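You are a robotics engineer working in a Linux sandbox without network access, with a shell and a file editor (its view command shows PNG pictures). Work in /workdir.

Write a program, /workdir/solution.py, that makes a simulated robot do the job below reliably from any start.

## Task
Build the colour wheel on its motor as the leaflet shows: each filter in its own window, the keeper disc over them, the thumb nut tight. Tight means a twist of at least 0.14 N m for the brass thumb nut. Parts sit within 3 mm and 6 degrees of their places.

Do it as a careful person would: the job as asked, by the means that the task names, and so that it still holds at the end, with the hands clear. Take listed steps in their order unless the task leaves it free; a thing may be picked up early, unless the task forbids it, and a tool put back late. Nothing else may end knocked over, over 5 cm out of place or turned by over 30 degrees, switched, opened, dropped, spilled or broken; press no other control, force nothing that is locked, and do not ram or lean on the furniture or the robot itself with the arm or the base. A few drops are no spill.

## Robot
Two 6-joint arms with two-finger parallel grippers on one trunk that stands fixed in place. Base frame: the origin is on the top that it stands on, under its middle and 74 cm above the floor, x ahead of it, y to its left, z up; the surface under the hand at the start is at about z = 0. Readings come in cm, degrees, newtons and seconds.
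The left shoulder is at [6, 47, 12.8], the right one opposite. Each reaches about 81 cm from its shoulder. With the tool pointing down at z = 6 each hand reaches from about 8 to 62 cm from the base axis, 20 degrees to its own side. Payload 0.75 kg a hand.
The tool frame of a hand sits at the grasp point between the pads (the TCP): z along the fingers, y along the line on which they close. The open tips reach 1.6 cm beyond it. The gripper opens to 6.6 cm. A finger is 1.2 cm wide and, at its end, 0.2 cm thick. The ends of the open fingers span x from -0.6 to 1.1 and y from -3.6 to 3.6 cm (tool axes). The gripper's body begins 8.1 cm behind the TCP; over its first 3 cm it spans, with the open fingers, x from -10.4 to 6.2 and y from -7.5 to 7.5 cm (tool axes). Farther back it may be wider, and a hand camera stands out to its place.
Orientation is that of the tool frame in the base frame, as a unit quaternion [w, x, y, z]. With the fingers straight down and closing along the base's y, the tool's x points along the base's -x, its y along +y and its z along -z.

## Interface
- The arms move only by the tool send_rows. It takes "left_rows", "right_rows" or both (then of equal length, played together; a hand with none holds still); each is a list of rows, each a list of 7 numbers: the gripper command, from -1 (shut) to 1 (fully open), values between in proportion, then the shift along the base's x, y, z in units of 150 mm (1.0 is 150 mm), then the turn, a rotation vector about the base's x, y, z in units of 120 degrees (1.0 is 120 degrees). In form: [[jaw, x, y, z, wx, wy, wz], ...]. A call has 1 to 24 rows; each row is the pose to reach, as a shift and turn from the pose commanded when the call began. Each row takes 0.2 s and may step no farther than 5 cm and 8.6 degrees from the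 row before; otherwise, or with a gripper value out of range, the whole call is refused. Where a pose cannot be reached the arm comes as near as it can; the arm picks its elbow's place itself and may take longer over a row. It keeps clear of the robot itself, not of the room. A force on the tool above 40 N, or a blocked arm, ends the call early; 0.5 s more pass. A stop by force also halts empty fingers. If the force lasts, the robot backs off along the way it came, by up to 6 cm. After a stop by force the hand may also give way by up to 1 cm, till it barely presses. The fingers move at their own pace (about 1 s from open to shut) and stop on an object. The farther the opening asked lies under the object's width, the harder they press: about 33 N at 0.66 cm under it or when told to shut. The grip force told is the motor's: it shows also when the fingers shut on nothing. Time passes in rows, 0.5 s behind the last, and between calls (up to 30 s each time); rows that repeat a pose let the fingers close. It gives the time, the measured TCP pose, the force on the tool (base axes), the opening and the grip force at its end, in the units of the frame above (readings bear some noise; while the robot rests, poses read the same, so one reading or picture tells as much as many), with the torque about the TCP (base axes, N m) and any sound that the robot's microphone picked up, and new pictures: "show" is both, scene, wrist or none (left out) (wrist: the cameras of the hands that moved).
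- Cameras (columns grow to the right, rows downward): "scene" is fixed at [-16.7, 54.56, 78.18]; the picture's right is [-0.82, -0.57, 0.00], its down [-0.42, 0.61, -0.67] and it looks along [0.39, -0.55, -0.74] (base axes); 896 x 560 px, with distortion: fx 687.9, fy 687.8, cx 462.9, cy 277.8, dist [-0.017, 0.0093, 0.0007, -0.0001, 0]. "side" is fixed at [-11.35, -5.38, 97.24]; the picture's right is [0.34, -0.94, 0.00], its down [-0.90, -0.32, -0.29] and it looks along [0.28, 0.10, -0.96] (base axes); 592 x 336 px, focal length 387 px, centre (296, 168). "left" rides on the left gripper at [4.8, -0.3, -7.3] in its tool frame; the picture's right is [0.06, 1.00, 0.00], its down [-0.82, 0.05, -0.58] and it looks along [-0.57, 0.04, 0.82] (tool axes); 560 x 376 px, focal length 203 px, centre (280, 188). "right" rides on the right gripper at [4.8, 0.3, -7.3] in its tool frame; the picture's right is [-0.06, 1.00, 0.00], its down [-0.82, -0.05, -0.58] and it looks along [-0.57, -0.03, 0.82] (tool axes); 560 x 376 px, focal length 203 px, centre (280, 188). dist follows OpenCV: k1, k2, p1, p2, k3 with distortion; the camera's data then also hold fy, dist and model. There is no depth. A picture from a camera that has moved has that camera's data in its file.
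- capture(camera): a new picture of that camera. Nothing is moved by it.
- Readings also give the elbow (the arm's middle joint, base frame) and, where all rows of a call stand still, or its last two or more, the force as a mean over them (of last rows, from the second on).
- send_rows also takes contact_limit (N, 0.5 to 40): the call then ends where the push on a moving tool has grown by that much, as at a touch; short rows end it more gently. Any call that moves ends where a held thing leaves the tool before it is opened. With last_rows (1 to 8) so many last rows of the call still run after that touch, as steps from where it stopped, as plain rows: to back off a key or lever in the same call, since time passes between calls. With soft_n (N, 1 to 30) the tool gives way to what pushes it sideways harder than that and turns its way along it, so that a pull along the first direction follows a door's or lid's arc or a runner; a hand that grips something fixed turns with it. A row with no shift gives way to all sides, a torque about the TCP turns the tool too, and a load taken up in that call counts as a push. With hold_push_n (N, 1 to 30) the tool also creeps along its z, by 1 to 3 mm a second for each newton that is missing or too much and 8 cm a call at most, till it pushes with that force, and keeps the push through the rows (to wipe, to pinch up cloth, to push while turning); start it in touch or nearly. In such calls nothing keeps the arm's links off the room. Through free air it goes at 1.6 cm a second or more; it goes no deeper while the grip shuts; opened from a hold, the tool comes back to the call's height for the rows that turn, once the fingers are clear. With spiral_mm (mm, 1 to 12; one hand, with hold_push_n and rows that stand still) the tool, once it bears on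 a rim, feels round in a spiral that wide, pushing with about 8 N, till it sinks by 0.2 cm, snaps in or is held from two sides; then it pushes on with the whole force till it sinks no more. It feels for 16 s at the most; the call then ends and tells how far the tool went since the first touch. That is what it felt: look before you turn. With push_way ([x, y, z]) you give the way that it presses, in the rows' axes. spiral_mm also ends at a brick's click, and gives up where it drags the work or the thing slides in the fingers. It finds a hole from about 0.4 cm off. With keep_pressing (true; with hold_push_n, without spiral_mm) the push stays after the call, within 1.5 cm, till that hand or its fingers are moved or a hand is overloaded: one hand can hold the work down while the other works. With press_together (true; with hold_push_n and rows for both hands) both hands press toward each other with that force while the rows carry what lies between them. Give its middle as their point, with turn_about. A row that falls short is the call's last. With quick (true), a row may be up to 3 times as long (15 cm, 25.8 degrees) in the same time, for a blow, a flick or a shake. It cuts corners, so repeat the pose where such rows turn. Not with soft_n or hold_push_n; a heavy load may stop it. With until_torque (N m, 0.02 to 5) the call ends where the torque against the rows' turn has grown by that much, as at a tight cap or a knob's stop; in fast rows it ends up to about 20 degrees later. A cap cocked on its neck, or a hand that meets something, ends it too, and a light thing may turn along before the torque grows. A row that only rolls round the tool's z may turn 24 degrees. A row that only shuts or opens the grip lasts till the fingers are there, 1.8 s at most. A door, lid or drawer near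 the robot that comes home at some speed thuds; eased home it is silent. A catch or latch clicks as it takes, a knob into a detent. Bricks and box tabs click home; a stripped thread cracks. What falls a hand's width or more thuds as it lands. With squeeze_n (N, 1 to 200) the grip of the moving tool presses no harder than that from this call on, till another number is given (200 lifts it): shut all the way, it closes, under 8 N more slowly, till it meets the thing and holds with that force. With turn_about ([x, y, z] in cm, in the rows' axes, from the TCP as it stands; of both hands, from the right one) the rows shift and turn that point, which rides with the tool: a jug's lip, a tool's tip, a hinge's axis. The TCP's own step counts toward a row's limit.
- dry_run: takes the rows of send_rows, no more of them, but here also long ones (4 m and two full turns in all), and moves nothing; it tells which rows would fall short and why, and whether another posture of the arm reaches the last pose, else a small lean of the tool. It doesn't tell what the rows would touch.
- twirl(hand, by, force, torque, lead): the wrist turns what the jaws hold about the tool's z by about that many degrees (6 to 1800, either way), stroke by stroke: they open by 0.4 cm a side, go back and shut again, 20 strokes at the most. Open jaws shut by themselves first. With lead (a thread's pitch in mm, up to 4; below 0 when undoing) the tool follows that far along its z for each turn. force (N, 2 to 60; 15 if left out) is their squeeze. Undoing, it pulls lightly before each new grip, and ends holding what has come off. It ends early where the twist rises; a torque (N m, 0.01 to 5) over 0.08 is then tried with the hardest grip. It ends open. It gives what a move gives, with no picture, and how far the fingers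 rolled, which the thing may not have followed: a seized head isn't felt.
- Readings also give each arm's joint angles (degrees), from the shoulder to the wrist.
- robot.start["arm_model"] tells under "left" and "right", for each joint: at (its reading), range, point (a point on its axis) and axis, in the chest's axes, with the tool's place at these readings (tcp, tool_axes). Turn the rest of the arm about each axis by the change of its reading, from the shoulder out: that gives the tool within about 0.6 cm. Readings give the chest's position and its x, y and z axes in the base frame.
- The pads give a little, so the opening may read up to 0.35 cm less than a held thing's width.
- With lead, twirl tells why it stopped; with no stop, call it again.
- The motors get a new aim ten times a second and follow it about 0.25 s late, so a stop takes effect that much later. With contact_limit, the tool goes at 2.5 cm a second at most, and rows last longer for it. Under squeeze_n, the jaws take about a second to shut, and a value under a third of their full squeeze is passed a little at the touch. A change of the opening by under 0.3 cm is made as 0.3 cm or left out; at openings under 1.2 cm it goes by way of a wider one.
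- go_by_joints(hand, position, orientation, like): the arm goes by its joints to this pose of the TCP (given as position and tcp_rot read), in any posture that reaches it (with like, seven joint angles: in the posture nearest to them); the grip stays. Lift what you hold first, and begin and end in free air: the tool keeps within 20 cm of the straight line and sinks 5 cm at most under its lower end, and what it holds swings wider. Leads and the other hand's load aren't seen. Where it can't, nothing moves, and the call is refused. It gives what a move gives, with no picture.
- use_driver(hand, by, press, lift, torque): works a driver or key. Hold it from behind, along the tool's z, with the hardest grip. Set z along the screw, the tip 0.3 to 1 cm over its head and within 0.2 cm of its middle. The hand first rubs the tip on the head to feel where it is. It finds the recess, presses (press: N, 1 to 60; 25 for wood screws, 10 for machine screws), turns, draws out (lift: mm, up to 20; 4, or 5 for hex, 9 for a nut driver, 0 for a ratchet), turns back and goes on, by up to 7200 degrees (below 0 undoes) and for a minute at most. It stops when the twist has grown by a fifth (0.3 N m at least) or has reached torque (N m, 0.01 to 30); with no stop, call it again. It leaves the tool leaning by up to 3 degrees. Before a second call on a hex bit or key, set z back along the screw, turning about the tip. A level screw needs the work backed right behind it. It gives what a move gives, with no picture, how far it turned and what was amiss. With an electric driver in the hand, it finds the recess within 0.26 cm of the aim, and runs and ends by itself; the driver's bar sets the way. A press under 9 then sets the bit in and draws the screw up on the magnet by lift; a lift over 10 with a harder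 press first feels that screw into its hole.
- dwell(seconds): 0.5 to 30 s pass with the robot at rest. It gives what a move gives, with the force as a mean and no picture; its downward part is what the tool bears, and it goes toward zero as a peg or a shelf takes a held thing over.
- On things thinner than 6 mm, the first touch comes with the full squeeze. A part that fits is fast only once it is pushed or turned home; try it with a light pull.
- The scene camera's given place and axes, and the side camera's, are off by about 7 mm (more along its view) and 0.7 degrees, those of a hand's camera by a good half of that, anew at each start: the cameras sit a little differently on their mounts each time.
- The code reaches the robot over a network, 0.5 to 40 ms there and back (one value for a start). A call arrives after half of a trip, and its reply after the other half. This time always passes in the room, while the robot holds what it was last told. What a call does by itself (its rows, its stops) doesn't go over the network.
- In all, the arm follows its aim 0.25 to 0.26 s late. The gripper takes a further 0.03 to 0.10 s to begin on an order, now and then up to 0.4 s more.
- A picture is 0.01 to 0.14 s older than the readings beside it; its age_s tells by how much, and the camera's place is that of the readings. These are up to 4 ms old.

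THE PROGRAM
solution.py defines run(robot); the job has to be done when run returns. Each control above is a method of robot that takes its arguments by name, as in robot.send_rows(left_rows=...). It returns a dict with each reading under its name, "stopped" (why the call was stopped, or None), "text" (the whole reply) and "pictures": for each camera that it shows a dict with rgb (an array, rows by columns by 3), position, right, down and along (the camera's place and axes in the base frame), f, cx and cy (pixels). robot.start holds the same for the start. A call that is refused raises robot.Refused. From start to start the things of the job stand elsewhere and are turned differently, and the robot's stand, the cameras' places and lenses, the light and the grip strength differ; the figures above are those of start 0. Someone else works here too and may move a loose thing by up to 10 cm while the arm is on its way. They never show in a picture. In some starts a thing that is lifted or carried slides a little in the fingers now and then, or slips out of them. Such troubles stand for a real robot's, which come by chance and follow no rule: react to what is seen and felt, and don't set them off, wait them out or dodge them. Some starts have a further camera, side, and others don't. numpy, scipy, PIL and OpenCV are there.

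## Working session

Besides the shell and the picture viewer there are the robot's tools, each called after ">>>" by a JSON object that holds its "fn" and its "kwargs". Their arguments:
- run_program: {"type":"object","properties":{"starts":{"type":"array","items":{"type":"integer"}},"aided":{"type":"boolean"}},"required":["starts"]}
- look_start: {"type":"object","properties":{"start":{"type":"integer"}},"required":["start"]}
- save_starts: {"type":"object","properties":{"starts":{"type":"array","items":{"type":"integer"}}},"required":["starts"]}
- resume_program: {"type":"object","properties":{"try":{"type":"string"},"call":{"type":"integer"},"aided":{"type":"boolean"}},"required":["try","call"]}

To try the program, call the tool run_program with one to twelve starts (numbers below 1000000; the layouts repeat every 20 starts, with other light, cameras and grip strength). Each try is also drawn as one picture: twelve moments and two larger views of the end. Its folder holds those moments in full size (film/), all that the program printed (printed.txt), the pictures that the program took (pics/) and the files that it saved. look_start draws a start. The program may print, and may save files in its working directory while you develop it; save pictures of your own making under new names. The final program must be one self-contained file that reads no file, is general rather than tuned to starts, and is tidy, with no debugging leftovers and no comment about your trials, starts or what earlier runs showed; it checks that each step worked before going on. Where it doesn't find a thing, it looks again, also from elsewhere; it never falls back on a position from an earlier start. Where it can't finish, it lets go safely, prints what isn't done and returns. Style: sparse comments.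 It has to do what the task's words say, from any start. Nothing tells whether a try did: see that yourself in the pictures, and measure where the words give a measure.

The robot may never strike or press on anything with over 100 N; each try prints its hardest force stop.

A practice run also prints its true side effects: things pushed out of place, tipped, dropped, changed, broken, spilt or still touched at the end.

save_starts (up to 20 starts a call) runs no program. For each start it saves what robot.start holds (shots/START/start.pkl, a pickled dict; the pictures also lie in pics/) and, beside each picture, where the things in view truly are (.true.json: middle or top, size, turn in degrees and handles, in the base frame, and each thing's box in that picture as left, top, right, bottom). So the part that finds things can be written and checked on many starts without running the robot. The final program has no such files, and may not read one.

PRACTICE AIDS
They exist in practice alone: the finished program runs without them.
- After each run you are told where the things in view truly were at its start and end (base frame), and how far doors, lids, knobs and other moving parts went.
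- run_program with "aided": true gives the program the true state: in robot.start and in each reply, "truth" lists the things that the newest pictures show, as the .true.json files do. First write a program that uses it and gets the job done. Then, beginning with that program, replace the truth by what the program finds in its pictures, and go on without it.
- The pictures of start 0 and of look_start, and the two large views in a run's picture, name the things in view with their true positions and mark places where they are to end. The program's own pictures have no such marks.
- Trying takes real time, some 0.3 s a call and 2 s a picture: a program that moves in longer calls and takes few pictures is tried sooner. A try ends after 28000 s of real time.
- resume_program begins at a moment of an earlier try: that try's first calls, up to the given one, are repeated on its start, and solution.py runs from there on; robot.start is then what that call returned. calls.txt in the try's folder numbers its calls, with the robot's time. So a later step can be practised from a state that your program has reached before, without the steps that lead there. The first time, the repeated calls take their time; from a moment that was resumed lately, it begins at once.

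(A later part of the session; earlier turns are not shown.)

```bash
cd /workdir; cat dev/src/e_station.py
```

```text
# ---------------------------------------------------------------- looking around

TABLE = (28, 0), (38, 52)


def leanings(limit, step):
    """Rotations that spread the z axis evenly, up to that far from upright."""
    return [tipped(bearing, lean) for lean in np.arange(0, limit + 1, step) for bearing in
            np.linspace(0, 360, int(360 * np.sin(np.radians(lean)) / step) + 1, endpoint=False)]


class Station:
    """The two arms, and what their cameras make out."""

    def __init__(self, robot):
        self.room, self.views = Room(), []
        self.arms = [Arm(robot, 'left'), Arm(robot, 'right')]

    def travel(self, arm, goal, load=(), skip=None):
        for other in self.arms:
            if other is not arm and norm(other.pose[:2, 3] - other.shoulder[:2]) > 24:
                self.park(other)
        arm.follow(self.room.route(arm, goal, np.vstack([hand_points(arm.width), *load]), skip))

    def park(self, arm):
        side = np.sign(arm.shoulder[1])
        goal = frame((*arm.shoulder[:2] + (19, -6 * side), 20), tool_axes(-15 * side, 0))
        arm.follow(self.room.route(arm, goal, hand_points(arm.width)))

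    def gaze(self, arm, target, distance, twists=(0, 45, -45, 90, -90), leans=(0, 12, 24)):
        """Views of a point: one, at the first twist and lean if that will do, or none."""
        target = np.array([*target, 0.][:3])
        outward = np.degrees(np.arctan2(*(target - arm.shoulder)[1::-1]))
        options = np.array([(twist, lean, back) for twist in twists for lean in leans for back in range(0, 13, 2)])
        poses = np.array([viewpoint(target - back * yawed(outward)[:, 0], distance, outward + twist, lean)
                          for twist, lean, back in options])
        cost = self.room.strain(arm, poses, OPEN) + np.abs(options - options[0]) @ (.003, .04, .3)
        if not np.isfinite(cost.min()):
            return []
        self.travel(arm, poses[cost.argmin()])
        return [arm.look()]

    def circle(self, target, distance, low=False):
        """Views of a point from three sides; low ones, which reach under the wheel, are taken by both arms."""
        arms = sorted(self.arms, key=lambda a: norm(target - a.shoulder) + .2 * norm(target - a.pose[:3, 3]))
        views, step, leans = [], 60 if low else 105, (40, 32, 24) if low else (10, 0, 20, -10)
        for arm in arms[:1 + low]:
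            arm.open()
            for twist in (-step, 0, step):
                views += self.gaze(arm, target, distance, twist + np.array([0, 20, -20, 45, -45]), leans)
        return views

    def sweep(self, arm, spots):
        """Views of the table at (radius, bearing toward the other arm) around an arm."""
        return [view for radius, bearing in spots for view in
                self.gaze(arm, (arm.shoulder + yawed(-np.sign(arm.shoulder[1]) * bearing) @ (radius, 0, 0))[:2], 32)]

    @staticmethod
    def calibrate_fingers(arm):
        sightings = []
        for width in (3., OPEN):
            arm.grip(width)
            view = arm.look(cover=False)
            view.pose = frame(rotation=arm.seen_from[:3, :3])
            sightings.append((view, Shape(finger_edges(arm.width) - (*arm.seen_from[:3, 3], 0, 0, 0), [], None)))
        found = fit(sightings, np.eye(4), (.4, .4, .4, .4, .4, .4), (22, 16, 12, 8, 5, 3, 2, 2))
        note('fingers', sightings=sightings, found=found)
        if found.share > .6:
            arm.mount = inv(view.pose) @ inv(found.pose) @ view.pose

    def sight_plate(self, arm, view):
        plate, doubt = self.room.plate, 4 if arm.sightings else 9
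        chart, yaws = Chart([view], plate[:2, 3], doubt, .3), heading(plate) + np.arange(-doubt, doubt + 1) * 2
        for _, guess in chart.peaks(chart.match(PLATE, yaws, blur=1.5), yaws, 3):
            found = fit_plate(view, guess)
            note('plate', sightings=[(view, PLATE)], found=found)
            if found.share > .65 and found.count > 60:
                view.pose = plate @ inv(found.pose) @ view.pose
                view.jaws = None
                arm.learn(view.pose)
                self.views.append(view)
                return

    def find_plate(self, arm):
        yaws = np.arange(0, 180, 3)
        for spot in ((24, 0), (24, -14), (24, 14), (38, 0), (38, -20), (14, -20)):
            for view in self.gaze(arm, spot, 32, leans=(10, 20)):
                chart = Chart([view], spot, 20, .4)
                guesses = chart.peaks(chart.match(PLATE, yaws, blur=1.2), yaws, 3)
                found = max((fit_plate(view, guess @ flat(0, 0, yaw)) for _, guess in guesses for yaw in (0, 90)),
                            key=merit)
                note('find plate', sightings=[(view, PLATE)], found=found)
                if found.share > .8 and found.count > 90:
                    self.room.plate = upright(found.pose)
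                    return self.sight_plate(arm, view)
        raise Trouble('the motor plate is not to be seen')

    def orient_plate(self, views):
        """The plate looks alike from both ends but for the red mark on its index post."""
        def redness(plate):
            return Chart(views, apply(plate, POST_MARK), .3, .1).colour('red', POST_MARK[2], 0).mean()

        note('marks', a=redness(self.room.plate), b=redness(self.room.plate @ flat(0, 0, 180)))
        self.room.plate = max((self.room.plate @ flat(0, 0, yaw) for yaw in (0, 180)), key=redness)

    def calibrate(self, arm):
        for distance, twist, lean in ((30, 0, 20), (26, -75, 0), (22, -140, -10), (24, -40, 20), (24, 0, 0),
                                      (26, 75, 0), (22, 140, -10), (24, 40, 20), (21, 0, 8)):
            for view in self.gaze(arm, self.room.plate[:2, 3], distance, [twist], [lean]):
                self.sight_plate(arm, view)
        if len(arm.sightings) < 3:
            raise Trouble(f'the {arm.name} camera cannot make out the motor plate')

    def find_leaflet(self):
        chart, yaws = Chart(self.views, (40, 0), (36, 45), .5), np.arange(-90, 91, 2.5)
        score, guess = chart.peaks(chart.spots(LEAFLET_SPOTS, yaws), yaws)[0]
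        if score > .35:
            found = fit([(view, LEAFLET) for view in self.views], guess, (1, 1, .1, .3, .3, 3), (6, 4, 3, 2, 2))
            self.room.leaflet = upright(found.pose)
        note('leaflet', score=score, at=guess[:2, 3])

    def traces(self, views, name):
        """(score, pose) of the likeliest places of a part that stands on the table, the best first."""
        shape, chart, found = SHAPES[name], Chart(views, *TABLE, .3), []
        yaws = np.arange(0, 40, 8) if name == 'wheel' else (0,)
        free = self.room.vacant(chart.places(1), name) & (self.room.low_clearance(chart.places(0)[..., None, :]) > -.1)
        coarse = chart.stain(name) if name in HUES else chart.match(shape, yaws)
        for _, guess in chart.peaks(coarse * free, yaws, 3):
            fine = Chart(views, guess[:2, 3], 1, .1)
            turns = heading(guess) + np.add.outer(np.arange(0, 360, 40), np.arange(-6, 7, 2)).ravel()
            turns = turns if name == 'wheel' else yaws
            score = fine.match(shape, turns)
            found += fine.peaks((score + fine.stain(name)) / 2 - .12 if name in HUES else score, turns)
        found.sort(key=lambda trace: -trace[0])
        note('seek ' + name, scores=[f[0] for f in found], at=found[0][1][:2, 3], yaw=heading(found[0][1]))
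        return found

    def survey(self):
        for arm in self.arms:
            self.park(arm)
            self.calibrate_fingers(arm)
        self.find_plate(self.arms[1])
        for arm in self.arms[::-1]:
            self.calibrate(arm)
            self.find_leaflet()
            self.views += self.sweep(arm, ((46, 40), (42, 15), (26, 35), (28, 90)))
        self.orient_plate(self.views)
        self.room.anchor(*(arm.shoulder for arm in self.arms))
        for name in ('wheel', *FILTER_STEPS, 'keeper', 'nut'):
            score, pose = self.traces(self.views, name)[0]
            if score > .36:
                self.room.parts[name] = pose

    def sight_wheel(self, views, blockers=()):
        """Measures the mounted wheel, which has play on the shaft and rocks on its collar."""
        room, filters = self.room, self.room.mounted & set(WINDOWS)
        sightings = [(view, loaded_wheel(filters)) for view in views]
        level, blockers = room.axle(COLLAR_TOP), room.blockers('wheel', *filters) + list(blockers)
        found = best_fit(sightings, [level @ flat(0, 0, yaw) for yaw in (0, -3, 3, -6, 6)],
                         (.15, .15, .04, .3, .3, 2), (7, 5, 3, 2), blockers)
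        if found.share < .8:
            starts = cocked_poses(level, .15, 5)
            rocked = best_fit(sightings, starts, (.15, .15, .08, 3, 3, 3), (9, 6, 4, 3, 2), blockers)
            found = rocked if merit(rocked) > 1.2 * merit(found) else found
        note('sight wheel', sightings=sightings, found=found, blockers=blockers)
        seen = found.share > .42 and found.count > 15
        if seen:
            room.parts['wheel'] = found.pose
            room.parts.update({name: room.seat(name) for name in filters})
        return seen

    def follow_plate(self):
        """Looks whether the plate has been shifted, and with it all that is mounted."""
        room, views = self.room, self.circle(self.room.plate[:3, 3], 30)
        chart, yaws = Chart(views, room.plate[:2, 3], 12, .3), heading(room.plate) + np.arange(-39, 40, 3)
        for _, guess in chart.peaks(chart.match(PLATE, yaws, blur=1.2), yaws, 3) if views else ():
            wheel = solids_of(WHEEL, raised(guess, COLLAR_TOP), .3) if 'wheel' in room.mounted else []
            found = fit([(view, PLATE) for view in views], guess, (1, 1, .1, .3, .3, 3), (6, 4, 3, 2, 2), wheel)
            note('follow plate', sightings=[(view, PLATE) for view in views], found=found, blockers=wheel, off=gap(found.pose, room.plate))
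            if found.share > .6 and found.count > 100:
                return room.shift_plate(upright(found.pose))

    def seated(self, views, name):
        """Whether the views show the part in its seat."""
        sightings, blockers = [(view, SHAPES[name]) for view in views], self.room.blockers(name)
        seat = self.room.seat(name)
        found = best_fit(sightings, around(seat, .15), (.2, .2, .1, 2, 2, 3), blockers=blockers)
        if name in WINDOWS:
            cocked = best_fit(sightings, cocked_poses(seat, .3, 13), (.2, .2, .15, 4, 4, 3), blockers=blockers)
            note('cocked', ratio=merit(cocked) / merit(found), tilt=tilt(cocked.pose))
            found = cocked if merit(cocked) > 1.15 * merit(found) else found
        note('check ' + name, sightings=sightings, found=found, blockers=blockers, off=(inv(seat) @ found.pose)[:3, 3])
        return found.share > (.65 if name in WINDOWS else .5) and found.count > 20 and self.room.sits(name, found.pose)

    def rummage_small(self, views, name, centre):
        """Whether a coloured part shows around that place, lying any way and at any height, and its best fit."""
        room, blockers = self.room, self.room.blockers(name)
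        for view in views:
            for twin in (LOOKALIKES - {name}) & room.parts.keys() if name in LOOKALIKES else ():
                view.cover(view.project(apply(room.parts[twin], hull_points(SHAPES[twin]))), 2)
        chart = Chart(views, centre, 15, .3, blockers)
        stains = [chart.peaks(chart.stain(name, z) * room.vacant(chart.places(z + 1), name), z=z + 1)[0]
                  for z in np.arange(0, 10, .8)]
        middle = max(stains, key=lambda stain: stain[0])[1]
        sightings, blob = [(view, SHAPES[name]) for view in views], Blob(views, name, middle[:3, 3], blockers)
        guesses = [middle @ frame(rotation=rotation) @ frame((0, 0, -1)) for rotation in leanings(180, 20)]
        guesses = guesses[:1] + sorted(guesses, key=blob.overlap)[-4:]
        guesses = [blob.fit(about(guess, (0, 0, 1.1), flip)) for guess in guesses for flip in (np.eye(3), DOWN)]
        guesses += [squared(guess) for guess in guesses]
        fits = [fit(sightings, guess, (.15, .15, .15, 2, 2, 2), (3, 2, 2), blockers) for guess in guesses]
        found = max(fits, key=lambda f: blob.overlap(f.pose) + .6 * f.share - .3 * room.unrest(name, f.pose)
                    + .1 * (f.pose[2, 3] < 3 and tilt(inv(squared(f.pose)) @ f.pose) < 6))
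        note('rummage ' + name, sightings=sightings, found=found, blockers=blockers, all=True, overlap=blob.overlap(found.pose), unrest=room.unrest(name, found.pose))
        return blob.overlap(found.pose) > .6 and found.share > .36 and found.count > 70, found

    def rummage_disc(self, views, name, centre):
        """The same for the wheel or the keeper, which may lean on something."""
        shape, blockers = BLANK_WHEEL if name == 'wheel' else KEEPER, self.room.blockers(name)
        places = np.reshape([Chart([], centre, 12, .5).places(z) for z in np.arange(.8, 11)], (-1, 3))
        places = places[self.room.tall_clearance(places[:, None]) > 2]
        guesses = scan(views, shape, places, [frame(rotation=r) @ frame((0, 0, -.8)) for r in leanings(36, 12)], .5)
        starts = [pose for _, pose in sorted(guesses, key=lambda guess: -guess[0])[:12]]
        sightings, spread = [(view, shape) for view in views], (.6, .6, .6, 12, 12, 5)
        if name == 'keeper':
            propped = [fit(sightings, pose, spread, (4,), blockers) for pose in self.room.propped_keepers()]
            starts += [found.pose for found in sorted(propped, key=merit)[-6:]]
        found = best_fit(sightings, starts, spread, (6, 4, 3, 2, 2), blockers)
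        if name == 'wheel':
            starts = [found.pose @ flat(0, 0, yaw) for yaw in range(0, 360, 8)]
            found = best_fit([(view, WHEEL) for view in views], starts, (.3, .3, .3, 3, 3, 5), (5, 3, 2), blockers)
        note('rummage ' + name, sightings=[(view, SHAPES[name]) for view in views], found=found, blockers=blockers, all=True)
        return found.share > .55 and found.count > 70, found

    def leads(self, name, last):
        """Places at which to look for a part, and whether to look from low down."""
        if last is not None:
            yield np.array([*last[:2, 3], 1]), False
        if name in HUES:
            yield apply(self.room.plate, (0, 0, 2)), True
        views = []
        for arm in self.arms[::-1]:
            views += self.sweep(arm, ((50, 70), (46, 40), (42, 15), (26, 35), (28, 90), (44, 90)))
            yield from ((apply(pose, (0, 0, 1)), False) for score, pose in self.traces(views, name) if score > .2)
        yield apply(self.room.plate, (0, 0, 5)), False

    def search(self, name):
        """Follows up each lead, first from afar and then from close by."""
        rummage, near = (self.rummage_small, 17) if name in HUES else (self.rummage_disc, 23)
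        for centre, low in self.leads(name, self.room.parts.pop(name, None)):
            views = []
            for distance in (28, near):
                views += self.circle(centre, distance, low)
                if not views:
                    break
                if 'wheel' in self.room.mounted and norm(centre[:2] - self.room.plate[:2, 3]) < 16:
                    self.sight_wheel(views)
                sure, found = rummage(views, name, centre)
                if sure:
                    self.room.parts[name] = found.pose
                if found.share < .3:
                    break
                centre = apply(found.pose, (0, 0, .8))
                low = self.room.overhung(centre)
            if name in self.room.parts:
                return
        raise Missing(f'the {name} is not to be seen')
```

```bash
cd /workdir; cat dev/src/f_job.py
```

```text
# ---------------------------------------------------------------- the steps

TORQUE = .14
Plan = namedtuple('Plan', 'cost yaw lean arm')


class Step:
    """Brings one part to its seat on the shaft."""

    leans = (0, 6, -6, 12, -12, 18, -18, 24, -24)
    yaws = np.arange(0, 360, 5)
    depth = .65

    def __init__(self, station, name):
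        self.station, self.room, self.name, self.shape = station, station.room, name, SHAPES[name]
        self.jaws = 2 * self.shape.grip[0] + 1.3
        self.arm, self.held = None, None

    @property
    def seat(self):
        return self.room.seat(self.name)

    @property
    def mouth(self):
        """How high over its seat the part has to be led in."""
        return SHAFT_TOP - self.seat[2, 3]

    @property
    def carried(self):
        return self.arm.pose @ self.held

    def begun(self):
        """Whether the part is on the shaft already."""
        miss = inv(self.seat) @ self.room.parts[self.name]
        return norm(apply(miss, (0, 0, .7))[:2]) < .4 and miss[2, 3] < self.mouth - .3 and tilt(miss) < 20

    def rate(self, arm, place, yaws, lean, width, rise):
        poses = np.array([grasp_pose(self.shape, place, yaw, lean) for yaw in yaws])
        return self.room.strain(arm, poses, width, self.name, rise)

    def plan(self, source, target=None, leans=None):
        """The best grasp with which an arm can take the part, and put it at the target."""
        yaws, best = np.arange(0, 360, 7.5), Plan(np.inf, 0, 0, None)
        for lean in leans or self.leans:
            for arm in self.station.arms if best.cost > abs(lean) / 9 else ():
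                cost = self.rate(arm, source, yaws, lean, self.jaws, 2) + abs(lean) / 9
                if target is not None and np.isfinite(cost.min()):
                    put = self.rate(arm, target, yaws + heading(target) - heading(source), lean,
                                    self.jaws - .6, self.mouth + 1.4)
                    cost += put if self.name == 'wheel' else put.min()
                if cost.min() < best.cost:
                    best = Plan(cost.min(), yaws[cost.argmin()], lean, arm)
        return best

    def free_spots(self):
        return self.room.free_spots(self.name, [arm.shoulder for arm in self.station.arms])

    def next_move(self):
        """A grasp, and the spots on the table for the part if that grasp cannot bring it to its seat."""
        source = self.room.parts[self.name]
        best, spots = self.plan(source, self.seat), []
        cost = best.cost - 3.5
        for spot in self.free_spots()[:24:2] if cost > 2.5 and not self.begun() else ():
            first = self.plan(source, spot, Step.leans)
            total = first.cost + self.plan(spot, self.seat).cost
            if total < cost:
                cost, best, spots = total, first, [spot]
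        if not np.isfinite(cost):
            widest = 150 if self.name in HUES else 36
            best = self.plan(source, leans=sorted(range(-widest, widest + 1, 6), key=abs))
            spots = self.free_spots()[:60:4]
        if best.arm is None:
            raise Trouble(f'the {self.name} is out of reach')
        note('plan ' + self.name, cost=best.cost, yaw=best.yaw, lean=best.lean, arm=best.arm.name, spots=len(spots))
        return best, spots

    def locate(self, radius):
        """Measures the part from close by."""
        view, guess = self.arm.look(), self.room.parts[self.name]
        starts, spread, blockers = around(guess, .35), (.3, .3, .3, 1, 1, 3), self.room.blockers(self.name)
        if stands(guess):
            chart = Chart([view], guess[:2, 3], radius, .1)
            yaws = heading(guess) + (np.arange(-6, 7, 2) if self.name == 'wheel' else np.zeros(1))
            score = chart.stain(self.name) if self.name in HUES else chart.match(self.shape, yaws)
            starts = around(chart.peaks(score, yaws)[0][1], .35) + around(upright(guess), .35)
            spread = .3, .3, .1, .4, .4, 3
        found = best_fit([(view, self.shape)], starts, spread, blockers=blockers)
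        note('locate ' + self.name, sightings=[(view, self.shape)], found=found, blockers=blockers)
        if found.share < .5 or found.count < 20:
            raise Trouble(f'the {self.name} is not where it was')
        self.room.parts[self.name] = found.pose

    def grasp(self, plan):
        def goal(height):
            return backed(self.room.parts[self.name] @ hold, height)

        place = self.room.parts[self.name]
        hold = inv(place) @ grasp_pose(self.shape, place, plan.yaw, plan.lean)
        arm = self.arm = plan.arm
        arm.open()
        self.station.travel(arm, goal(4.5))
        self.locate(2)
        arm.jaw = self.jaws / 3.3 - 1
        arm.straight(goal(1.5), 1.)
        self.locate(1)
        arm.settle(goal(1.3), .25, .3)
        arm.straight(goal(.1), .4)
        arm.settle(goal(0), .15)
        note('grasp', miss=gap(arm.pose, goal(0)) * np.repeat([1, 57.3], 3))
        self.close()
        self.held[1, 3] = 0

    def close(self):
        self.arm.grip(0)
        if abs(self.arm.width - 2 * self.shape.grip[0] + .15) > .4:
            raise Trouble(f'the grasp of the {self.name} missed')
        self.held = inv(self.arm.pose) @ self.room.parts[self.name]

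    def lift(self):
        """Raises the part; one that reaches under the wheel is drawn out first."""
        arm, hull = self.arm, apply(self.carried, hull_points(self.shape))
        outward = (hull - self.room.plate[:3, 3]) * (1, 1, 0)
        under = self.room.overhung(hull)
        if under.any():
            arm.straight(raised(arm.pose, np.clip(COLLAR_TOP - .8 - hull[under, 2].max(), .3, 2)), .5)
            arm.straight(frame(unit(outward.mean(0)) * (9.5 - norm(outward, axis=1).min())) @ arm.pose, .8)
        arm.straight(raised(arm.pose, 2.5), .8)

    def check_hold(self):
        """Measures the part in the hand, where it may have slid; returns the view."""
        arm, view = self.arm, self.arm.look()
        sightings = [(view, self.shape)]
        found = best_fit(sightings, around(self.carried, .2), (.3, .3, .15, 1.2, 1.2, 3))
        if found.share < .72:
            starts = [arm.pose @ about(frame((x, 0, z)), (.3, 0, 1.15), turn((0, swing, 0))) @ self.held
                      for x in (-.3, 0, .3) for z in (0, .35, .7) for swing in (-.2, 0, .2)]
            slid = best_fit(sightings, starts, (.3, .3, .3, 5, 5, 4), (7, 5, 3, 2))
            found = slid if merit(slid) > 1.25 * merit(found) else found
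        note('held ' + self.name, sightings=sightings, found=found, change=gap(inv(arm.pose) @ found.pose, self.held) * np.repeat([1, 57.3], 3), width=arm.width)
        if found.share < .45 or arm.width < 2:
            raise Trouble(f'the {self.name} is not in the hand as expected')
        self.held = inv(arm.pose) @ found.pose
        return view

    def sight_seat(self, views, blockers=()):
        if not self.station.sight_wheel(views, blockers):
            raise Trouble('the wheel is not where it was')

    def refresh(self):
        view = self.check_hold()
        self.sight_seat([view], solids_of(self.shape, self.carried, .15))

    def bring(self, goal):
        self.station.travel(self.arm, goal, apply(self.held, hull_points(self.shape)), self.name)

    def bring_over_seat(self):
        poses = np.array([self.seat @ flat(0, 0, yaw) @ inv(self.held) for yaw in self.yaws])
        cost = self.room.strain(self.arm, raised(poses, .3), self.jaws - .6, self.name, self.mouth + 1.1)
        if not np.isfinite(cost.min()):
            raise Trouble(f'the {self.arm.name} arm cannot put the {self.name} in its place')
        self.bring(raised(poses[cost.argmin()], self.mouth + 1.4))

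    def resting(self, spot):
        """Cost and tool pose with the held part on that spot, as nearly upright as the hand can turn it."""
        poses = np.array([frame(rotation=tool_axes(yaw, lean))
                          for yaw in range(0, 360, 10) for lean in range(-54, 55, 6)])
        hull = carry(poses @ self.held, hull_points(self.shape))
        poses[:, :3, 3] = spot[:3, 3] - np.c_[hull[..., :2].mean(1), hull[..., 2].min(1)]
        cost = self.room.strain(self.arm, poses, self.jaws, self.name, 2.5) + tilt(poses @ self.held) / 5
        return cost.min() + .03 * norm(spot[:2, 3] - self.arm.pose[:2, 3]), poses[cost.argmin()]

    def set_down(self, spots):
        cost, goal = min((self.resting(spot) for spot in spots), key=lambda option: option[0])
        note('set down ' + self.name, cost=cost, at=goal[:3, 3], lean=180 - tilt(goal), tilt=tilt(goal @ self.held))
        if not np.isfinite(cost):
            raise Trouble(f'there is no room to put the {self.name} down')
        self.bring(raised(goal, 2.5))
        self.arm.straight(raised(goal, .8), .6)
        self.arm.straight(raised(goal, -.2), .3, free=False)
        place = self.carried
        self.release(upright(place))
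        if tilt(place) > 20:
            self.station.search(self.name)

    def aligned(self, target):
        """Tool pose that has the held part at the target, turned about its axis as it is now."""
        return target @ flat(0, 0, heading(inv(target) @ self.carried)) @ inv(self.held)

    def entered(self, mouth):
        return self.carried[2, 3] < mouth[2, 3] - self.depth / 2

    def enter(self, mouth, shift=0.):
        """Leads the held part into a mouth that lies that high over its seat."""
        arm = self.arm
        for attempt in range(9):
            self.refresh()
            offset = yawed(137 * attempt) @ (.04 * (attempt > 1) * attempt ** .7, 0, 0)
            target = self.seat @ frame(offset + (shift, 0, mouth))
            above, point = raised(self.aligned(target), .4), self.held[:3, 3]
            arm.straight(above, .6)
            arm.settle(above, .2, .2, 3)
            arm.aim(point, target[:3, 3])
            note('above', miss=apply(arm.pose, point) - target[:3, 3], turn=np.degrees(gap(arm.pose, above)[3:]))
            arm.sink(point, target[:3, 3] - (0, 0, self.depth))
            note('below', miss=apply(arm.pose, point) - target[:3, 3])
            if self.entered(target):
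                return
            arm.straight(raised(above, .3), .4)
        raise Trouble(f'the {self.name} does not go in')

    def insert(self):
        self.enter(self.mouth)

    def finish(self):
        goal = self.aligned(frame((*self.carried[:2, 3], self.seat[2, 3]), self.seat[:3, :3]))
        self.arm.straight(raised(goal, -.25), .3, free=False)
        note('pressed', miss=self.carried[:3, 3] - self.seat[:3, 3])

    def release(self, place):
        self.room.parts[self.name], self.held = place, None
        self.arm.relax()
        self.arm.grip(self.jaws - .6)
        self.arm.straight(backed(self.arm.pose, 3), .8)

    def done(self):
        return self.room.sits(self.name, self.room.parts[self.name])

    def advance(self):
        """Brings the part to its seat, or to a place from which that can be reached."""
        plan, spots = self.next_move()
        self.grasp(plan)
        if not self.begun():
            self.lift()
            self.check_hold()
            if spots:
                return self.set_down(spots)
            self.bring_over_seat()
            self.insert()
        self.finish()
        self.release(self.seat)
        views = [self.arm.look()]
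        self.sight_seat(views, solids_of(self.shape, self.seat, .15))
        if not self.station.seated(views, self.name):
            raise Trouble(f'the {self.name} does not sit in its place')
        self.room.parts[self.name] = self.seat

    def let_go(self):
        """Frees the hand; a part that is still in it is put on the table."""
        arm = self.arm
        if self.held is not None:
            self.room.parts[self.name] = self.carried
            if arm.width > 2 and not self.begun():
                arm.straight(raised(arm.pose, 2), .6)
                return self.set_down(self.free_spots()[:60:4])
        self.held = None
        if 2 < arm.width < self.jaws - .8:
            arm.relax()
            arm.grip(self.jaws - .6)
        if arm.pose[2, 3] < 14:
            arm.straight(backed(arm.pose, 3), .8)

    def perform(self, lost=False):
        patience = 12
        while patience > 0:
            patience -= 1
            try:
                if lost and self.arm:
                    self.let_go()
                if lost:
                    self.station.follow_plate()
                if lost or self.name not in self.room.parts:
                    self.station.search(self.name)
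                lost = False
                if not self.done():
                    self.advance()
                if self.done():
                    return self.room.mounted.add(self.name)
            except Trouble as trouble:
                print(f'{self.name}: {trouble}')
                note('trouble ' + self.name, step=self)
                lost, patience = True, patience - 4 * isinstance(trouble, Missing)
        raise Trouble(f'the {self.name} could not be mounted')


class WheelStep(Step):
    yaws = (0,)

    def sight_seat(self, views, blockers=()):
        """The wheel in the hand hides the plate, whose place is known from the survey."""

    def aligned(self, target):
        return target @ inv(self.held)

    def insert(self):
        """The round shaft is aimed at the middle of the D-shaped bore."""
        self.enter(self.mouth, -.11)

    def finish(self):
        self.enter(FLAT_TOP - COLLAR_TOP)
        super().finish()


class FilterStep(Step):
    mouth, depth = PLUG, .5

    def begun(self):
        return False

    def sunk(self):
        """The wheel gives way to a filter that meets the rim, so the depth is judged by eye."""
        self.refresh()
        note('depth', at=(inv(self.seat) @ self.carried)[:3, 3])
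        return (inv(self.seat) @ self.carried)[2, 3] < PLUG - self.depth / 2

    def entered(self, mouth):
        """A filter on the rim is rubbed round, till the wheel swings up about it."""
        if self.sunk():
            return True
        point, lack = self.held[:3, 3], self.carried[2, 3] - mouth[2, 3] + self.depth
        if lack > .15:
            self.arm.sink(point, self.carried[:3, 3] - (0, 0, lack + .1))
        self.arm.stir(point, np.array([*self.seat[:2, 3], self.carried[2, 3]]), .15)
        note('stirred', lack=lack, miss=self.carried[:3, 3] - mouth[:3, 3])
        return self.sunk()

    def finish(self):
        """Turns the wheel back to the middle of its play; the filter drops home by itself."""
        off = heading(inv(self.room.parts['wheel']) @ self.room.plate)
        if 2.5 < abs(off) < 12:
            turned = self.room.parts['wheel'] @ flat(0, 0, off + np.sign(off)) @ inv(self.room.parts['wheel'])
            self.arm.aim(self.held[:3, 3], (turned @ self.carried)[:3, 3], .08)


class NutStep(Step):
    leans = (0,)
    tight = False

    def done(self):
        return self.tight and super().done()

    def sight_seat(self, views, blockers=()):
        sightings, blockers = [(view, KEEPER) for view in views], self.room.blockers('keeper') + list(blockers)
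        found = fit(sightings, self.room.parts['keeper'], (.15, .15, .04, .3, .3, 2), (7, 5, 3, 2, 2), blockers)
        note('sight keeper', sightings=sightings, found=found, blockers=blockers)
        if found.share > .5:
            self.room.parts['keeper'] = upright(found.pose, SEAT_HEIGHTS['keeper'])

    def stroke(self):
        """Twists of the hand at the two ends of its free roll over the nut."""
        arm, twists = self.arm, np.arange(145, -136, -5)
        poses = np.array([grasp_pose(NUT, self.seat, yaw, 0) for yaw in twists + arm.bearing(arm.pose)])
        free = self.room.tall_clearance(carry(poses, hand_points(self.jaws))) > 1
        now = np.abs(twists - arm.twist(arm.pose)).argmin()
        runs = label(free | (np.arange(len(free)) == now))[0]
        return twists[runs == runs[now]][[0, -1]]

    def whereabouts(self):
        """The fingers may have crept down the nut, which itself sinks by less than a pitch in a stroke."""
        x, y, z = self.carried[:3, 3]
        return frame((x, y, max(z, self.room.parts['nut'][2, 3] - THREAD_LEAD)))

    def regrip(self, twist):
        """Lets the nut go, rolls back to that twist and takes it again."""
        arm, nut = self.arm, self.whereabouts()
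        self.room.parts['nut'], self.held = nut, None
        arm.relax()
        arm.grip(self.jaws)
        arm.roll(arm.twist(arm.pose) - twist)
        view = arm.look()
        found = best_fit([(view, NUT)], around(nut, .3), (.3, .3, .1, .3, .3, 3))
        note('turned nut', sightings=[(view, NUT)], found=found, expected=nut[:3, 3])
        if found.share < .5 or norm(gap(found.pose, nut)[:3]) > .7:
            raise Trouble('the nut is not where it was left')
        self.room.parts['nut'] = frame(found.pose[:3, 3])
        goal = raised(grasp_pose(NUT, self.room.parts['nut'], heading(arm.pose), 0), .2)
        for _ in range(3):
            arm.settle(goal, .2, .15, 3)
            arm.aim((0, 0, 1), apply(goal, (0, 0, 1)), .06)
            if abs(gap(goal, arm.pose)[2]) < .2:
                break
        note('regrip', miss=gap(arm.pose, goal)[:3])
        self.close()
        arm.relax()

    def bear_down(self):
        """A push on the nut keeps the loose plate from walking."""
        self.arm.sink(self.held[:3, 3], self.carried[:3, 3] - (0, 0, .5))

    def cinch(self, friction):
        """Turns on in small steps, unless the fingers slip; returns the torque held, less the wrist's friction."""
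        torques, held = [0., 0.], 0.
        while len(torques) < 16 and held < 2 * TORQUE and np.mean(torques[-2:]) > held - .08:
            self.arm.roll(2, THREAD_LEAD)
            torques.append(self.arm.torque - friction)
            held = max(held, np.mean(torques[-3:]))
        note('cinch', torques=torques, friction=friction)
        return held

    def finish(self):
        """Runs the nut down stroke by stroke, and tightens it."""
        arm, (first, last), frictions = self.arm, self.stroke(), []
        for _ in range(12 + 2400 // max(first - last, 60)):
            self.bear_down()
            stopped = arm.roll(arm.twist(arm.pose) - last, THREAD_LEAD, until_torque=.1)
            height = self.whereabouts()[2, 3] - self.seat[2, 3]
            tips = apply(arm.pose, (0, 0, 1.6))[2] - self.seat[2, 3]
            note('stroke', stopped=stopped, torque=arm.torque, height=height, tips=tips, crept=height - self.carried[2, 3] + self.seat[2, 3])
            if not stopped:
                frictions.append(arm.torque)
            elif height < .3 < tips:
                self.bear_down()
                self.tight = self.cinch(np.clip(np.median(frictions or [.1]), .04, .15)) > 1.5 * TORQUE
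                if self.tight:
                    return
            self.regrip(first)
        raise Trouble('the nut does not get tight')


def steps(station):
    """The leaflet's steps; the filters are looked over once more before the keeper covers them."""
    yield WheelStep(station, 'wheel'), False
    for colour in FILTER_STEPS:
        yield FilterStep(station, colour), False
    views = station.circle(station.room.axle(6)[:3, 3], 22)
    station.sight_wheel(views)
    for colour in [colour for colour in FILTER_STEPS if not station.seated(views, colour)]:
        station.room.mounted.remove(colour)
        yield FilterStep(station, colour), True
    yield Step(station, 'keeper'), False
    yield NutStep(station, 'nut'), False


def run(robot):
    station, step = Station(robot), None
    try:
        station.survey()
        for step, lost in steps(station):
            step.perform(lost)
        print('The colour wheel is built and its nut is tight.')
    except Trouble as trouble:
        missing = [name for name in SHAPES if name not in station.room.mounted]
        print(f'Not finished: {trouble}. Not mounted: {", ".join(missing)}.')
        if step and step.arm:
            with suppress(Trouble):
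                step.let_go()
    for arm in station.arms:
        with suppress(Trouble):
            station.park(arm)
```

```bash
cd /workdir; cat dev/src/c_arm.py; cat dev/t33.py dev/t32.py; cat dev/wrap_drop.py; cat dev/wrap_r.py; cat dev/wrap_full.py; cat dev/final.py
```

```text
# ---------------------------------------------------------------- arms

OPEN = 6.6


def one_row(step):
    return norm(step[:3]) < 4.2 and np.degrees(norm(step[3:])) < 7.6


class Arm:
    """One arm, with a model that turns its readings into true poses."""

    JOINTS = [0, 1, 3, 4, 5, 6]
    # how far the joints trail their aims: by friction, and per N m of load by friction and sag
    FRICTION = np.radians([.15, .15, .44, .23, .22, .17])
    LOAD_FRICTION = np.radians([0, .095, 0, 0, 0, 0])
    SAG = np.radians([0, -.16, -.13, 0, 0, 0])
    # joint offsets, sag per N m, base pose, camera pose
    SPREAD = np.r_[[.04] * 6, [.008] * 6, 3., 3., .3, [.008] * 3, [.08] * 3, [.005] * 3]
    REACH = 58.6

    def __init__(self, robot, name):
        self.robot, self.name = robot, name
        start, model = robot.start, robot.start['arm_model'][name]
        chest = frame(start['chest position'], np.array(start['chest axes']).T)
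        self.zero = np.radians(model['at'])[self.JOINTS]
        self.limits = np.radians(np.array(model['range'])[self.JOINTS] + (5, -5)).T
        self.points = apply(chest, np.array(model['point'])[self.JOINTS])
        axes = np.array(model['axis'])[self.JOINTS] @ chest[:3, :3].T
        self.axes = axes / norm(axes, axis=1)[:, None]
        self.twists = np.zeros((6, 4, 4))
        for twist, axis, point in zip(self.twists, self.axes, self.points):
            twist[:3, :3], twist[:3, 3] = np.cross(np.eye(3), axis), np.cross(point, axis)
        self.home = chest @ frame(model['tcp'], Rotation.from_matrix(np.array(model['tool_axes']).T).as_matrix())
        self.shoulder = self.points[1]
        self.upper_length, self.fore_length, self.wrist_length = norm(
            np.diff([*self.points[[1, 2, 4]], self.home[:3, 3]], axis=0), axis=1)
        self.roll_sense = -np.sign(self.axes[5] @ self.home[:3, 2])
        self.errors, self.sightings, self.mount = np.zeros(24), [], np.eye(4)
        self.slack, self.droop, self.jaw = np.zeros(6), np.zeros(6), 1.
        self.read(start)
        upright_hand = frame(rotation=tool_axes(heading(self.reading), 0))
        self.add_droop(gap(upright_hand, self.command(self.q))[3:].clip(-.03, .03))

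    def chain(self, q):
        """Nominal tool pose, Jacobian and joint points."""
        d = (q - self.zero)[:, None, None]
        links = np.eye(4) + np.sin(d) * self.twists + (1 - np.cos(d)) * self.twists @ self.twists
        for i in range(1, 6):
            links[i] = links[i - 1] @ links[i]
        axes = np.einsum('ijk,ik->ij', links[:, :3, :3], self.axes)
        points = np.einsum('ijk,ik->ij', links[:, :3, :3], self.points) + links[:, :3, 3]
        tool = links[5] @ self.home
        return tool, np.vstack([np.cross(axes, tool[:3, 3] - points).T, axes.T]), points

    def weight(self, q):
        """Rough torque of the arm's own weight on each joint."""
        tool, jacobian, points = self.chain(q)
        masses = np.array([0, .8, .35, .4, .12, .6])
        centres = np.vstack([(points[:5] + points[1:]) / 2, apply(tool, (-1, 0, -9))])
        levers = np.triu(masses * np.ones((6, 1)))[..., None] * (centres - points[:, None])
        return (np.cross(levers.sum(1), (0, 0, -.098)) * jacobian[3:].T).sum(1)

    def true(self, q, errors=None, weight=None):
        errors = self.errors if errors is None else errors
        weight = self.weight(q) if weight is None else weight
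        tool, jacobian, _ = self.chain(q + errors[:6] + errors[6:12] * weight)
        return frame(self.points[1]) @ nudge(errors[12:18]) @ frame(-self.points[1]) @ tool, jacobian

    def solve(self, pose, q):
        weights = np.diag([1, 1, 1, 20, 20, 20])
        for _ in range(12):
            tool, jacobian = self.true(q)
            miss = weights @ gap(pose, tool)
            if norm(miss) < .002:
                break
            q = q + lsq_linear(weights @ jacobian, miss, np.clip(self.limits - q, -.3, .3), 'bvls').x
        return q

    def read(self, reply):
        w, x, y, z = reply[self.name + '_tcp_rot']
        self.reading = frame(reply[self.name + '_position'], Rotation.from_quat([x, y, z, w]).as_matrix())
        self.width = reply[self.name + '_width']
        self.propped = reply[self.name + '_contact_force'][2] > 14
        self.torque = -self.reading[:3, 2] @ reply[self.name + '_ft_torque']
        q = np.radians(reply[self.name + '_joint angles'])[self.JOINTS]
        tool, jacobian, _ = self.chain(q)
        trust = np.repeat([1 / .007, 1 / .0006], 3) ** 2
        self.q = q + np.linalg.solve(jacobian.T * trust @ jacobian + np.eye(6) / .0005 ** 2,
                                     jacobian.T * trust @ gap(self.reading, tool))
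        self.pose = self.true(self.q)[0]

    def camera(self, seen_from, tool, errors):
        return tool @ seen_from @ self.mount @ nudge(errors[18:])

    def look(self, cover=True):
        picture = self.robot.capture(camera=self.name)['pictures'][self.name]
        self.seen_from = inv(self.reading) @ camera_pose(picture)
        view = View(picture, self.camera(self.seen_from, self.pose, self.errors))
        if cover:
            view.cover_fingers(view.pose @ inv(self.seen_from @ self.mount), self.width)
        return view

    def learn(self, camera):
        """Fits the model to all true camera poses so far, of which this is the latest."""
        self.sightings.append((self.q, self.weight(self.q), self.seen_from, camera))
        noise = np.repeat([.04, .002], 3)

        def misses(x):
            errors = x * self.SPREAD
            terms = [x]
            for q, weight, seen_from, measured in self.sightings:
                expected = self.camera(seen_from, self.true(q, errors, weight)[0], errors)
                miss = gap(expected @ inv(seen_from), measured @ inv(seen_from)) / noise
                terms.append(miss / (1 + miss @ miss / 25) ** .25)
            return np.concatenate(terms)

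        self.errors = least_squares(misses, self.errors / self.SPREAD, method='lm', xtol=1e-3).x * self.SPREAD
        self.pose, self.shoulder = self.true(self.q)[0], self.points[1] + self.errors[12:15]

    def wrist(self, poses):
        return poses[..., :3, 3] - self.wrist_length * poses[..., :3, 2] - self.shoulder

    def bearing(self, poses):
        wrist = self.wrist(poses)
        return np.degrees(np.arctan2(wrist[..., 1], wrist[..., 0]))

    def twist(self, poses):
        """Heading of the hand from the arm's plane, in degrees."""
        return wrap(heading(poses) - self.bearing(poses))

    def stretch(self, poses):
        return norm(self.wrist(poses), axis=-1)

    def leverage(self, poses):
        """Distance of the wrist from the waist's axis."""
        return norm(self.wrist(poses)[..., :2], axis=-1)

    def wrist_angles(self, poses):
        """Bend and roll of the wrist, in degrees."""
        out, stretch = unit(self.wrist(poses)), self.stretch(poses)[:, None]
        cos = np.clip((self.fore_length ** 2 + stretch ** 2 - self.upper_length ** 2)
                      / (2 * self.fore_length * stretch), -1, 1)
        forearm = cos * out - np.sqrt(1 - cos ** 2) * unit((0, 0, 1) - out[:, 2:] * out)
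        x, y, z = np.einsum('ni,nij->jn', forearm, poses[:, :3, :3])
        return np.degrees(np.arctan2(np.hypot(x, y), z)), np.degrees(np.arctan2(y, -x))

    def add_droop(self, rotation):
        """The hand hangs a little askew of its command; the wrist's aims allow for that."""
        self.droop[3:] = np.clip(self.droop[3:] + np.linalg.solve(self.chain(self.q)[1][3:, 3:], rotation), -.055, .055)

    def friction(self, q):
        return self.FRICTION + self.LOAD_FRICTION * np.abs(self.weight(q))

    def command(self, aim):
        return self.chain(aim + self.SAG * self.weight(aim) + self.droop)[0]

    def send(self, aims, free=True, **options):
        """Commands the joint aims in turn; returns whether a rising torque ended that."""
        aims = list(aims)
        while aims:
            aim, rows = self.q + self.slack, []
            origin = pose = self.command(aim)
            while aims and len(rows) < 20:
                parts = 1
                while not one_row(gap(self.command(aim + (aims[0] - aim) / parts), pose)):
                    parts += 1
                aim = aim + (aims[0] - aim) / parts if parts > 1 else aims.pop(0)
                pose = self.command(aim)
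                step = gap(pose, origin)
                rows.append([self.jaw, *map(float, step[:3] / 15), *map(float, np.degrees(step[3:]) / 120)])
            try:
                reply = self.robot.send_rows(**{self.name + '_rows': rows}, **options)
            except self.robot.Refused as refusal:
                raise Trouble(str(refusal)) from refusal
            self.read(reply)
            if reply['stopped'] or np.abs(aim - self.q).max() > .12:
                self.resume()
                if 'until_torque' in options and 'torque' in (reply['stopped'] or ''):
                    return True
                raise Trouble(reply['stopped'] or f'the {self.name} arm falls short of its aim')
            self.slack = aim - self.q
            if free and not self.propped:
                limit = 1.2 * self.friction(self.q)
                excess = self.slack - np.clip(self.slack, -limit, limit)
                self.slack -= excess
                self.add_droop(self.chain(self.q)[1][3:] @ excess)
        return False

    def resume(self):
        """After a stop the commanded pose is the measured one."""
        self.slack = -self.SAG * self.weight(self.q) - self.droop

    def drive(self, joints, free=True, rest=1, **options):
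        """Runs through joint angles, each joint led by as much as its friction holds it back."""
        aims, q, lead = [], self.q, np.zeros(6)
        for goal in joints:
            full = np.sign(goal - q) * self.friction(goal)
            lead = lead + (full - lead) * np.minimum(np.abs(goal - q) / .002, 1)
            aims.append(goal + lead)
            q = goal
        return self.send(aims + aims[-1:] * rest, free, **options)

    def follow(self, poses, **options):
        joints = [self.q]
        for pose in poses:
            joints.append(self.solve(pose, joints[-1]))
        return self.drive(joints[1:], **options)

    def straight(self, goal, pace=1.5, **options):
        step = gap(goal, self.pose)
        count = int(max(norm(step[:3]) / pace, np.degrees(norm(step[3:])) / 6)) + 1
        return self.follow([frame(self.pose[:3, 3] + t * step[:3], turn(t * step[3:]) @ self.pose[:3, :3])
                            for t in np.arange(1, count + 1) / count], **options)

    def settle(self, goal, within=.1, height=.15, tries=7):
        for _ in range(tries):
            miss = gap(goal, self.pose)
            level = abs(miss[2]) < height
            if self.propped or norm(miss[:2]) < within and level and norm(miss[3:]) < .015:
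                break
            self.drive([self.solve(raised(goal, -miss[2] * level), self.q)], rest=0)

    def steer(self, point, target):
        """Turns of waist, shoulder and wrist that bring a point of the tool to the target, and their levers."""
        jacobian = self.true(self.q)[1]
        levers = (jacobian[:3] + np.cross(jacobian[3:].T, self.pose[:3, :3] @ point).T) * (1, 1, 0, 0, 1, 0)
        return np.linalg.pinv(levers) @ (target - apply(self.pose, point)), norm(levers, axis=0)

    def aim(self, point, target, within=.04):
        """Joints move in jerks, so as few as possible set the point where the shoulder alone leads on."""
        for count in range(16):
            turns, levers = self.steer(point, target)
            turns *= (np.abs(turns * levers) > within + .003 * count) * (1, 0, 0, 0, 1, 0)
            if not turns.any():
                break
            self.drive([self.q + turns], rest=0)

    def sink(self, point, target):
        turns, levers = self.steer(point, target)
        shares = np.linspace(0, 1, int(abs(turns[1] * levers[1]) / .2) + 2)[1:, None]
        self.drive(self.q + shares * turns * (0, 1, 0, 0, 0, 0), free=False)

    def stir(self, point, centre, radius):
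        spots = [centre + yawed(a) @ (radius, 0, 0) for a in range(0, 720, 45)] + [centre]
        self.drive([self.q + self.steer(point, spot)[0] * (1, 0, 0, 0, 1, 0) for spot in spots], free=False)

    def relax(self):
        self.send([self.q], free=False)

    def roll(self, degrees, lead=0., **options):
        """Rolls the hand clockwise, and lets it sink by the lead in each turn."""
        step = np.linalg.solve(self.chain(self.q)[1], (0, 0, -degrees * lead / 360, 0, 0, 0))
        step[5] -= self.roll_sense * np.radians(degrees)
        shares = np.linspace(0, 1, int(abs(degrees) / 7.2) + 2)[1:, None]
        return self.send(self.q + self.slack + shares * step, free=False, **options)

    def open(self):
        if self.width < OPEN - .3:
            self.grip(OPEN)

    def grip(self, width):
        self.jaw = float(np.clip(width / 3.3 - 1, -1, 1))
        self.send([self.q + self.slack] * 2, free=False)
import sys; sys.path.insert(0,'/workdir/dev')
from t32 import *
class R: start=pickle.load(open('/workdir/shots/0/start.pkl','rb'))
st=Station(R()); last={}
def nt(what,found=None,**k): last.update(k,found=found)
core.note=nt; seen={}
for d in data('rummage',sys.argv[1] if len(sys.argv)>1 else '*'):
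    name,st.room,views=d['name'],d['room'],d['views']
    key=d['run'],name,d['true'][1],norm(d['centre'][:2]-d['true'][0][:2])<12; seen[key]=seen.get(key,0)+1
    if seen[key]>12: continue
    t=time.process_time(); last.clear()
    sure,f=(st.rummage_small if name in HUES else st.rummage_disc)(views,name,d['centre'])
    print(d['run'],d['k'],name,len(views),'near' if key[3] else 'far ','SURE' if sure else 'no  ','iou %.2f unrest %.2f'%(last.get('overlap',0),last.get('unrest',0)),f'sh {f.share:.2f} n {f.count} tilt {tilt(f.pose):.0f}/{d["true"][1]} err',apply(f.pose,(0,0,MID.get(name,.9)))-d['true'][0],'%.1fs'%(time.process_time()-t))
import sys,glob; sys.path.insert(0,'/workdir/dev')
from dbg import *
def data(kind,runs='*'):
    for f in sorted(glob.glob(f'/workdir/runs/{runs}/rum.pkl')+glob.glob(f'/workdir/runs/{runs}/rum/*.pkl')):
        D=pickle.load(open(f,'rb'))
        for d in D if isinstance(D,list) else [D]:
            if d['kind']==kind:
                for v in d['views']: v.soft=cv2.GaussianBlur(16*np.sqrt(v.rgb.astype(np.float32)+4),(0,0),.7)
                yield d
def crop(v,p,half=3.,size=220):
    u=v.project(np.array(p)); s=half*v.focal[0]/((p-v.pose[:3,3])@v.pose[:3,2]); k=size/2/s
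    M=np.array([[k,0,size/2-k*u[0]],[0,k,size/2-k*u[1]]]); return cv2.warpAffine(v.rgb[:,:,::-1],M,(size,size),flags=cv2.INTER_CUBIC),M
if __name__=='__main__':
    out=[]
    for d in data('rummage'):
        if (d['run'][-2:],d['k']) in (('55',162),('55',194),('55',203),('55',238),('53',365),('53',375)):
            print(d['run'],d['k'],len(d['views']),[np.round(v.pose[:3,3]-d['true'][0]) for v in d['views']])
            out+=([crop(v,d['true'][0])[0] for v in d['views']]+[np.zeros((220,220,3),np.uint8)]*3)[:3]
    cv2.imwrite('/tmp/a.png',np.vstack([np.hstack(out[i:i+6]) for i in range(0,18,6)]))
import sys,traceback
sys.path.insert(0,'/workdir/dev')
from inject import *
def run(robot):
    r=Rec(robot); st=Station(r); inject(r,st); watch(r,st)
import sys,traceback
sys.path.insert(0,'/workdir/dev')
from inject import *
K=135
def run(robot):
    r=Rec(robot); st=resumed(r,'032_start130',K,f'job{K}.pkl'); record(r); room=st.room
    def body():
        # shift the plate by its wheel's hub, unknown to the room model
        w=WheelStep(st,'wheel'); plan=w.plan(room.parts['wheel']); keep=room.parts['wheel'].copy(); w.grasp(plan); arm=w.arm
        arm.straight(frame((3,-3.5,0))@about(arm.pose,(0,0,0),yawed(-14)),.4,free=False); w.release(keep); st.park(arm)
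        # put the next filter on the plate, under the wheel's rim
        for name in FILTER_STEPS:
            if name in room.mounted: continue
            s=FilterStep(st,name); s.perform(); break
        name=[n for n in FILTER_STEPS if n not in room.mounted][0]
        s=FilterStep(st,name); src=room.parts[name]; spot=room.plate@flat(0,0,-60)@frame((7.2,0,.8))
        plan=s.plan(src,leans=(42,-42)); s.grasp(plan); s.lift(); s.check_hold(); arm=s.arm
        poses=np.array([spot@flat(0,0,y)@inv(s.held) for y in range(0,360,5)]); cost=room.strain(arm,poses,4.5,name); print('under',cost.min(),plan)
        goal=poses[cost.argmin()]; out=frame(unit((spot[:3,3]-room.plate[:3,3])*(1,1,0))*4)
        s.bring(raised(out@goal,2)); arm.straight(raised(out@goal,.6),.5); arm.straight(raised(goal,.5),.5); arm.straight(goal,.3); s.release(spot); room.parts[name]=src
        s.perform(True)
        for a in st.arms: st.park(a)
    watch(r,st,body=body)
import sys,traceback
sys.path.insert(0,'/workdir/dev')
from dbg import *
def run(robot):
    r=Rec(robot); watch(r,Station(r))
import re
s=open('/workdir/dev/core.py').read()
s=s.replace('def note(what, **things):\n    pass\n\n\n','')
s=''.join(l for l in s.splitlines(True) if not re.match(r'\s+note\(',l))
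assert 'note(' not in s
compile(s,'solution.py','exec')
open('/workdir/solution.py','w').write(s)
for i,l in enumerate(s.splitlines(),1):
    if len(l)>120: print('long',i,len(l),l.strip()[:60])
print(len(s.splitlines()),'lines')
```

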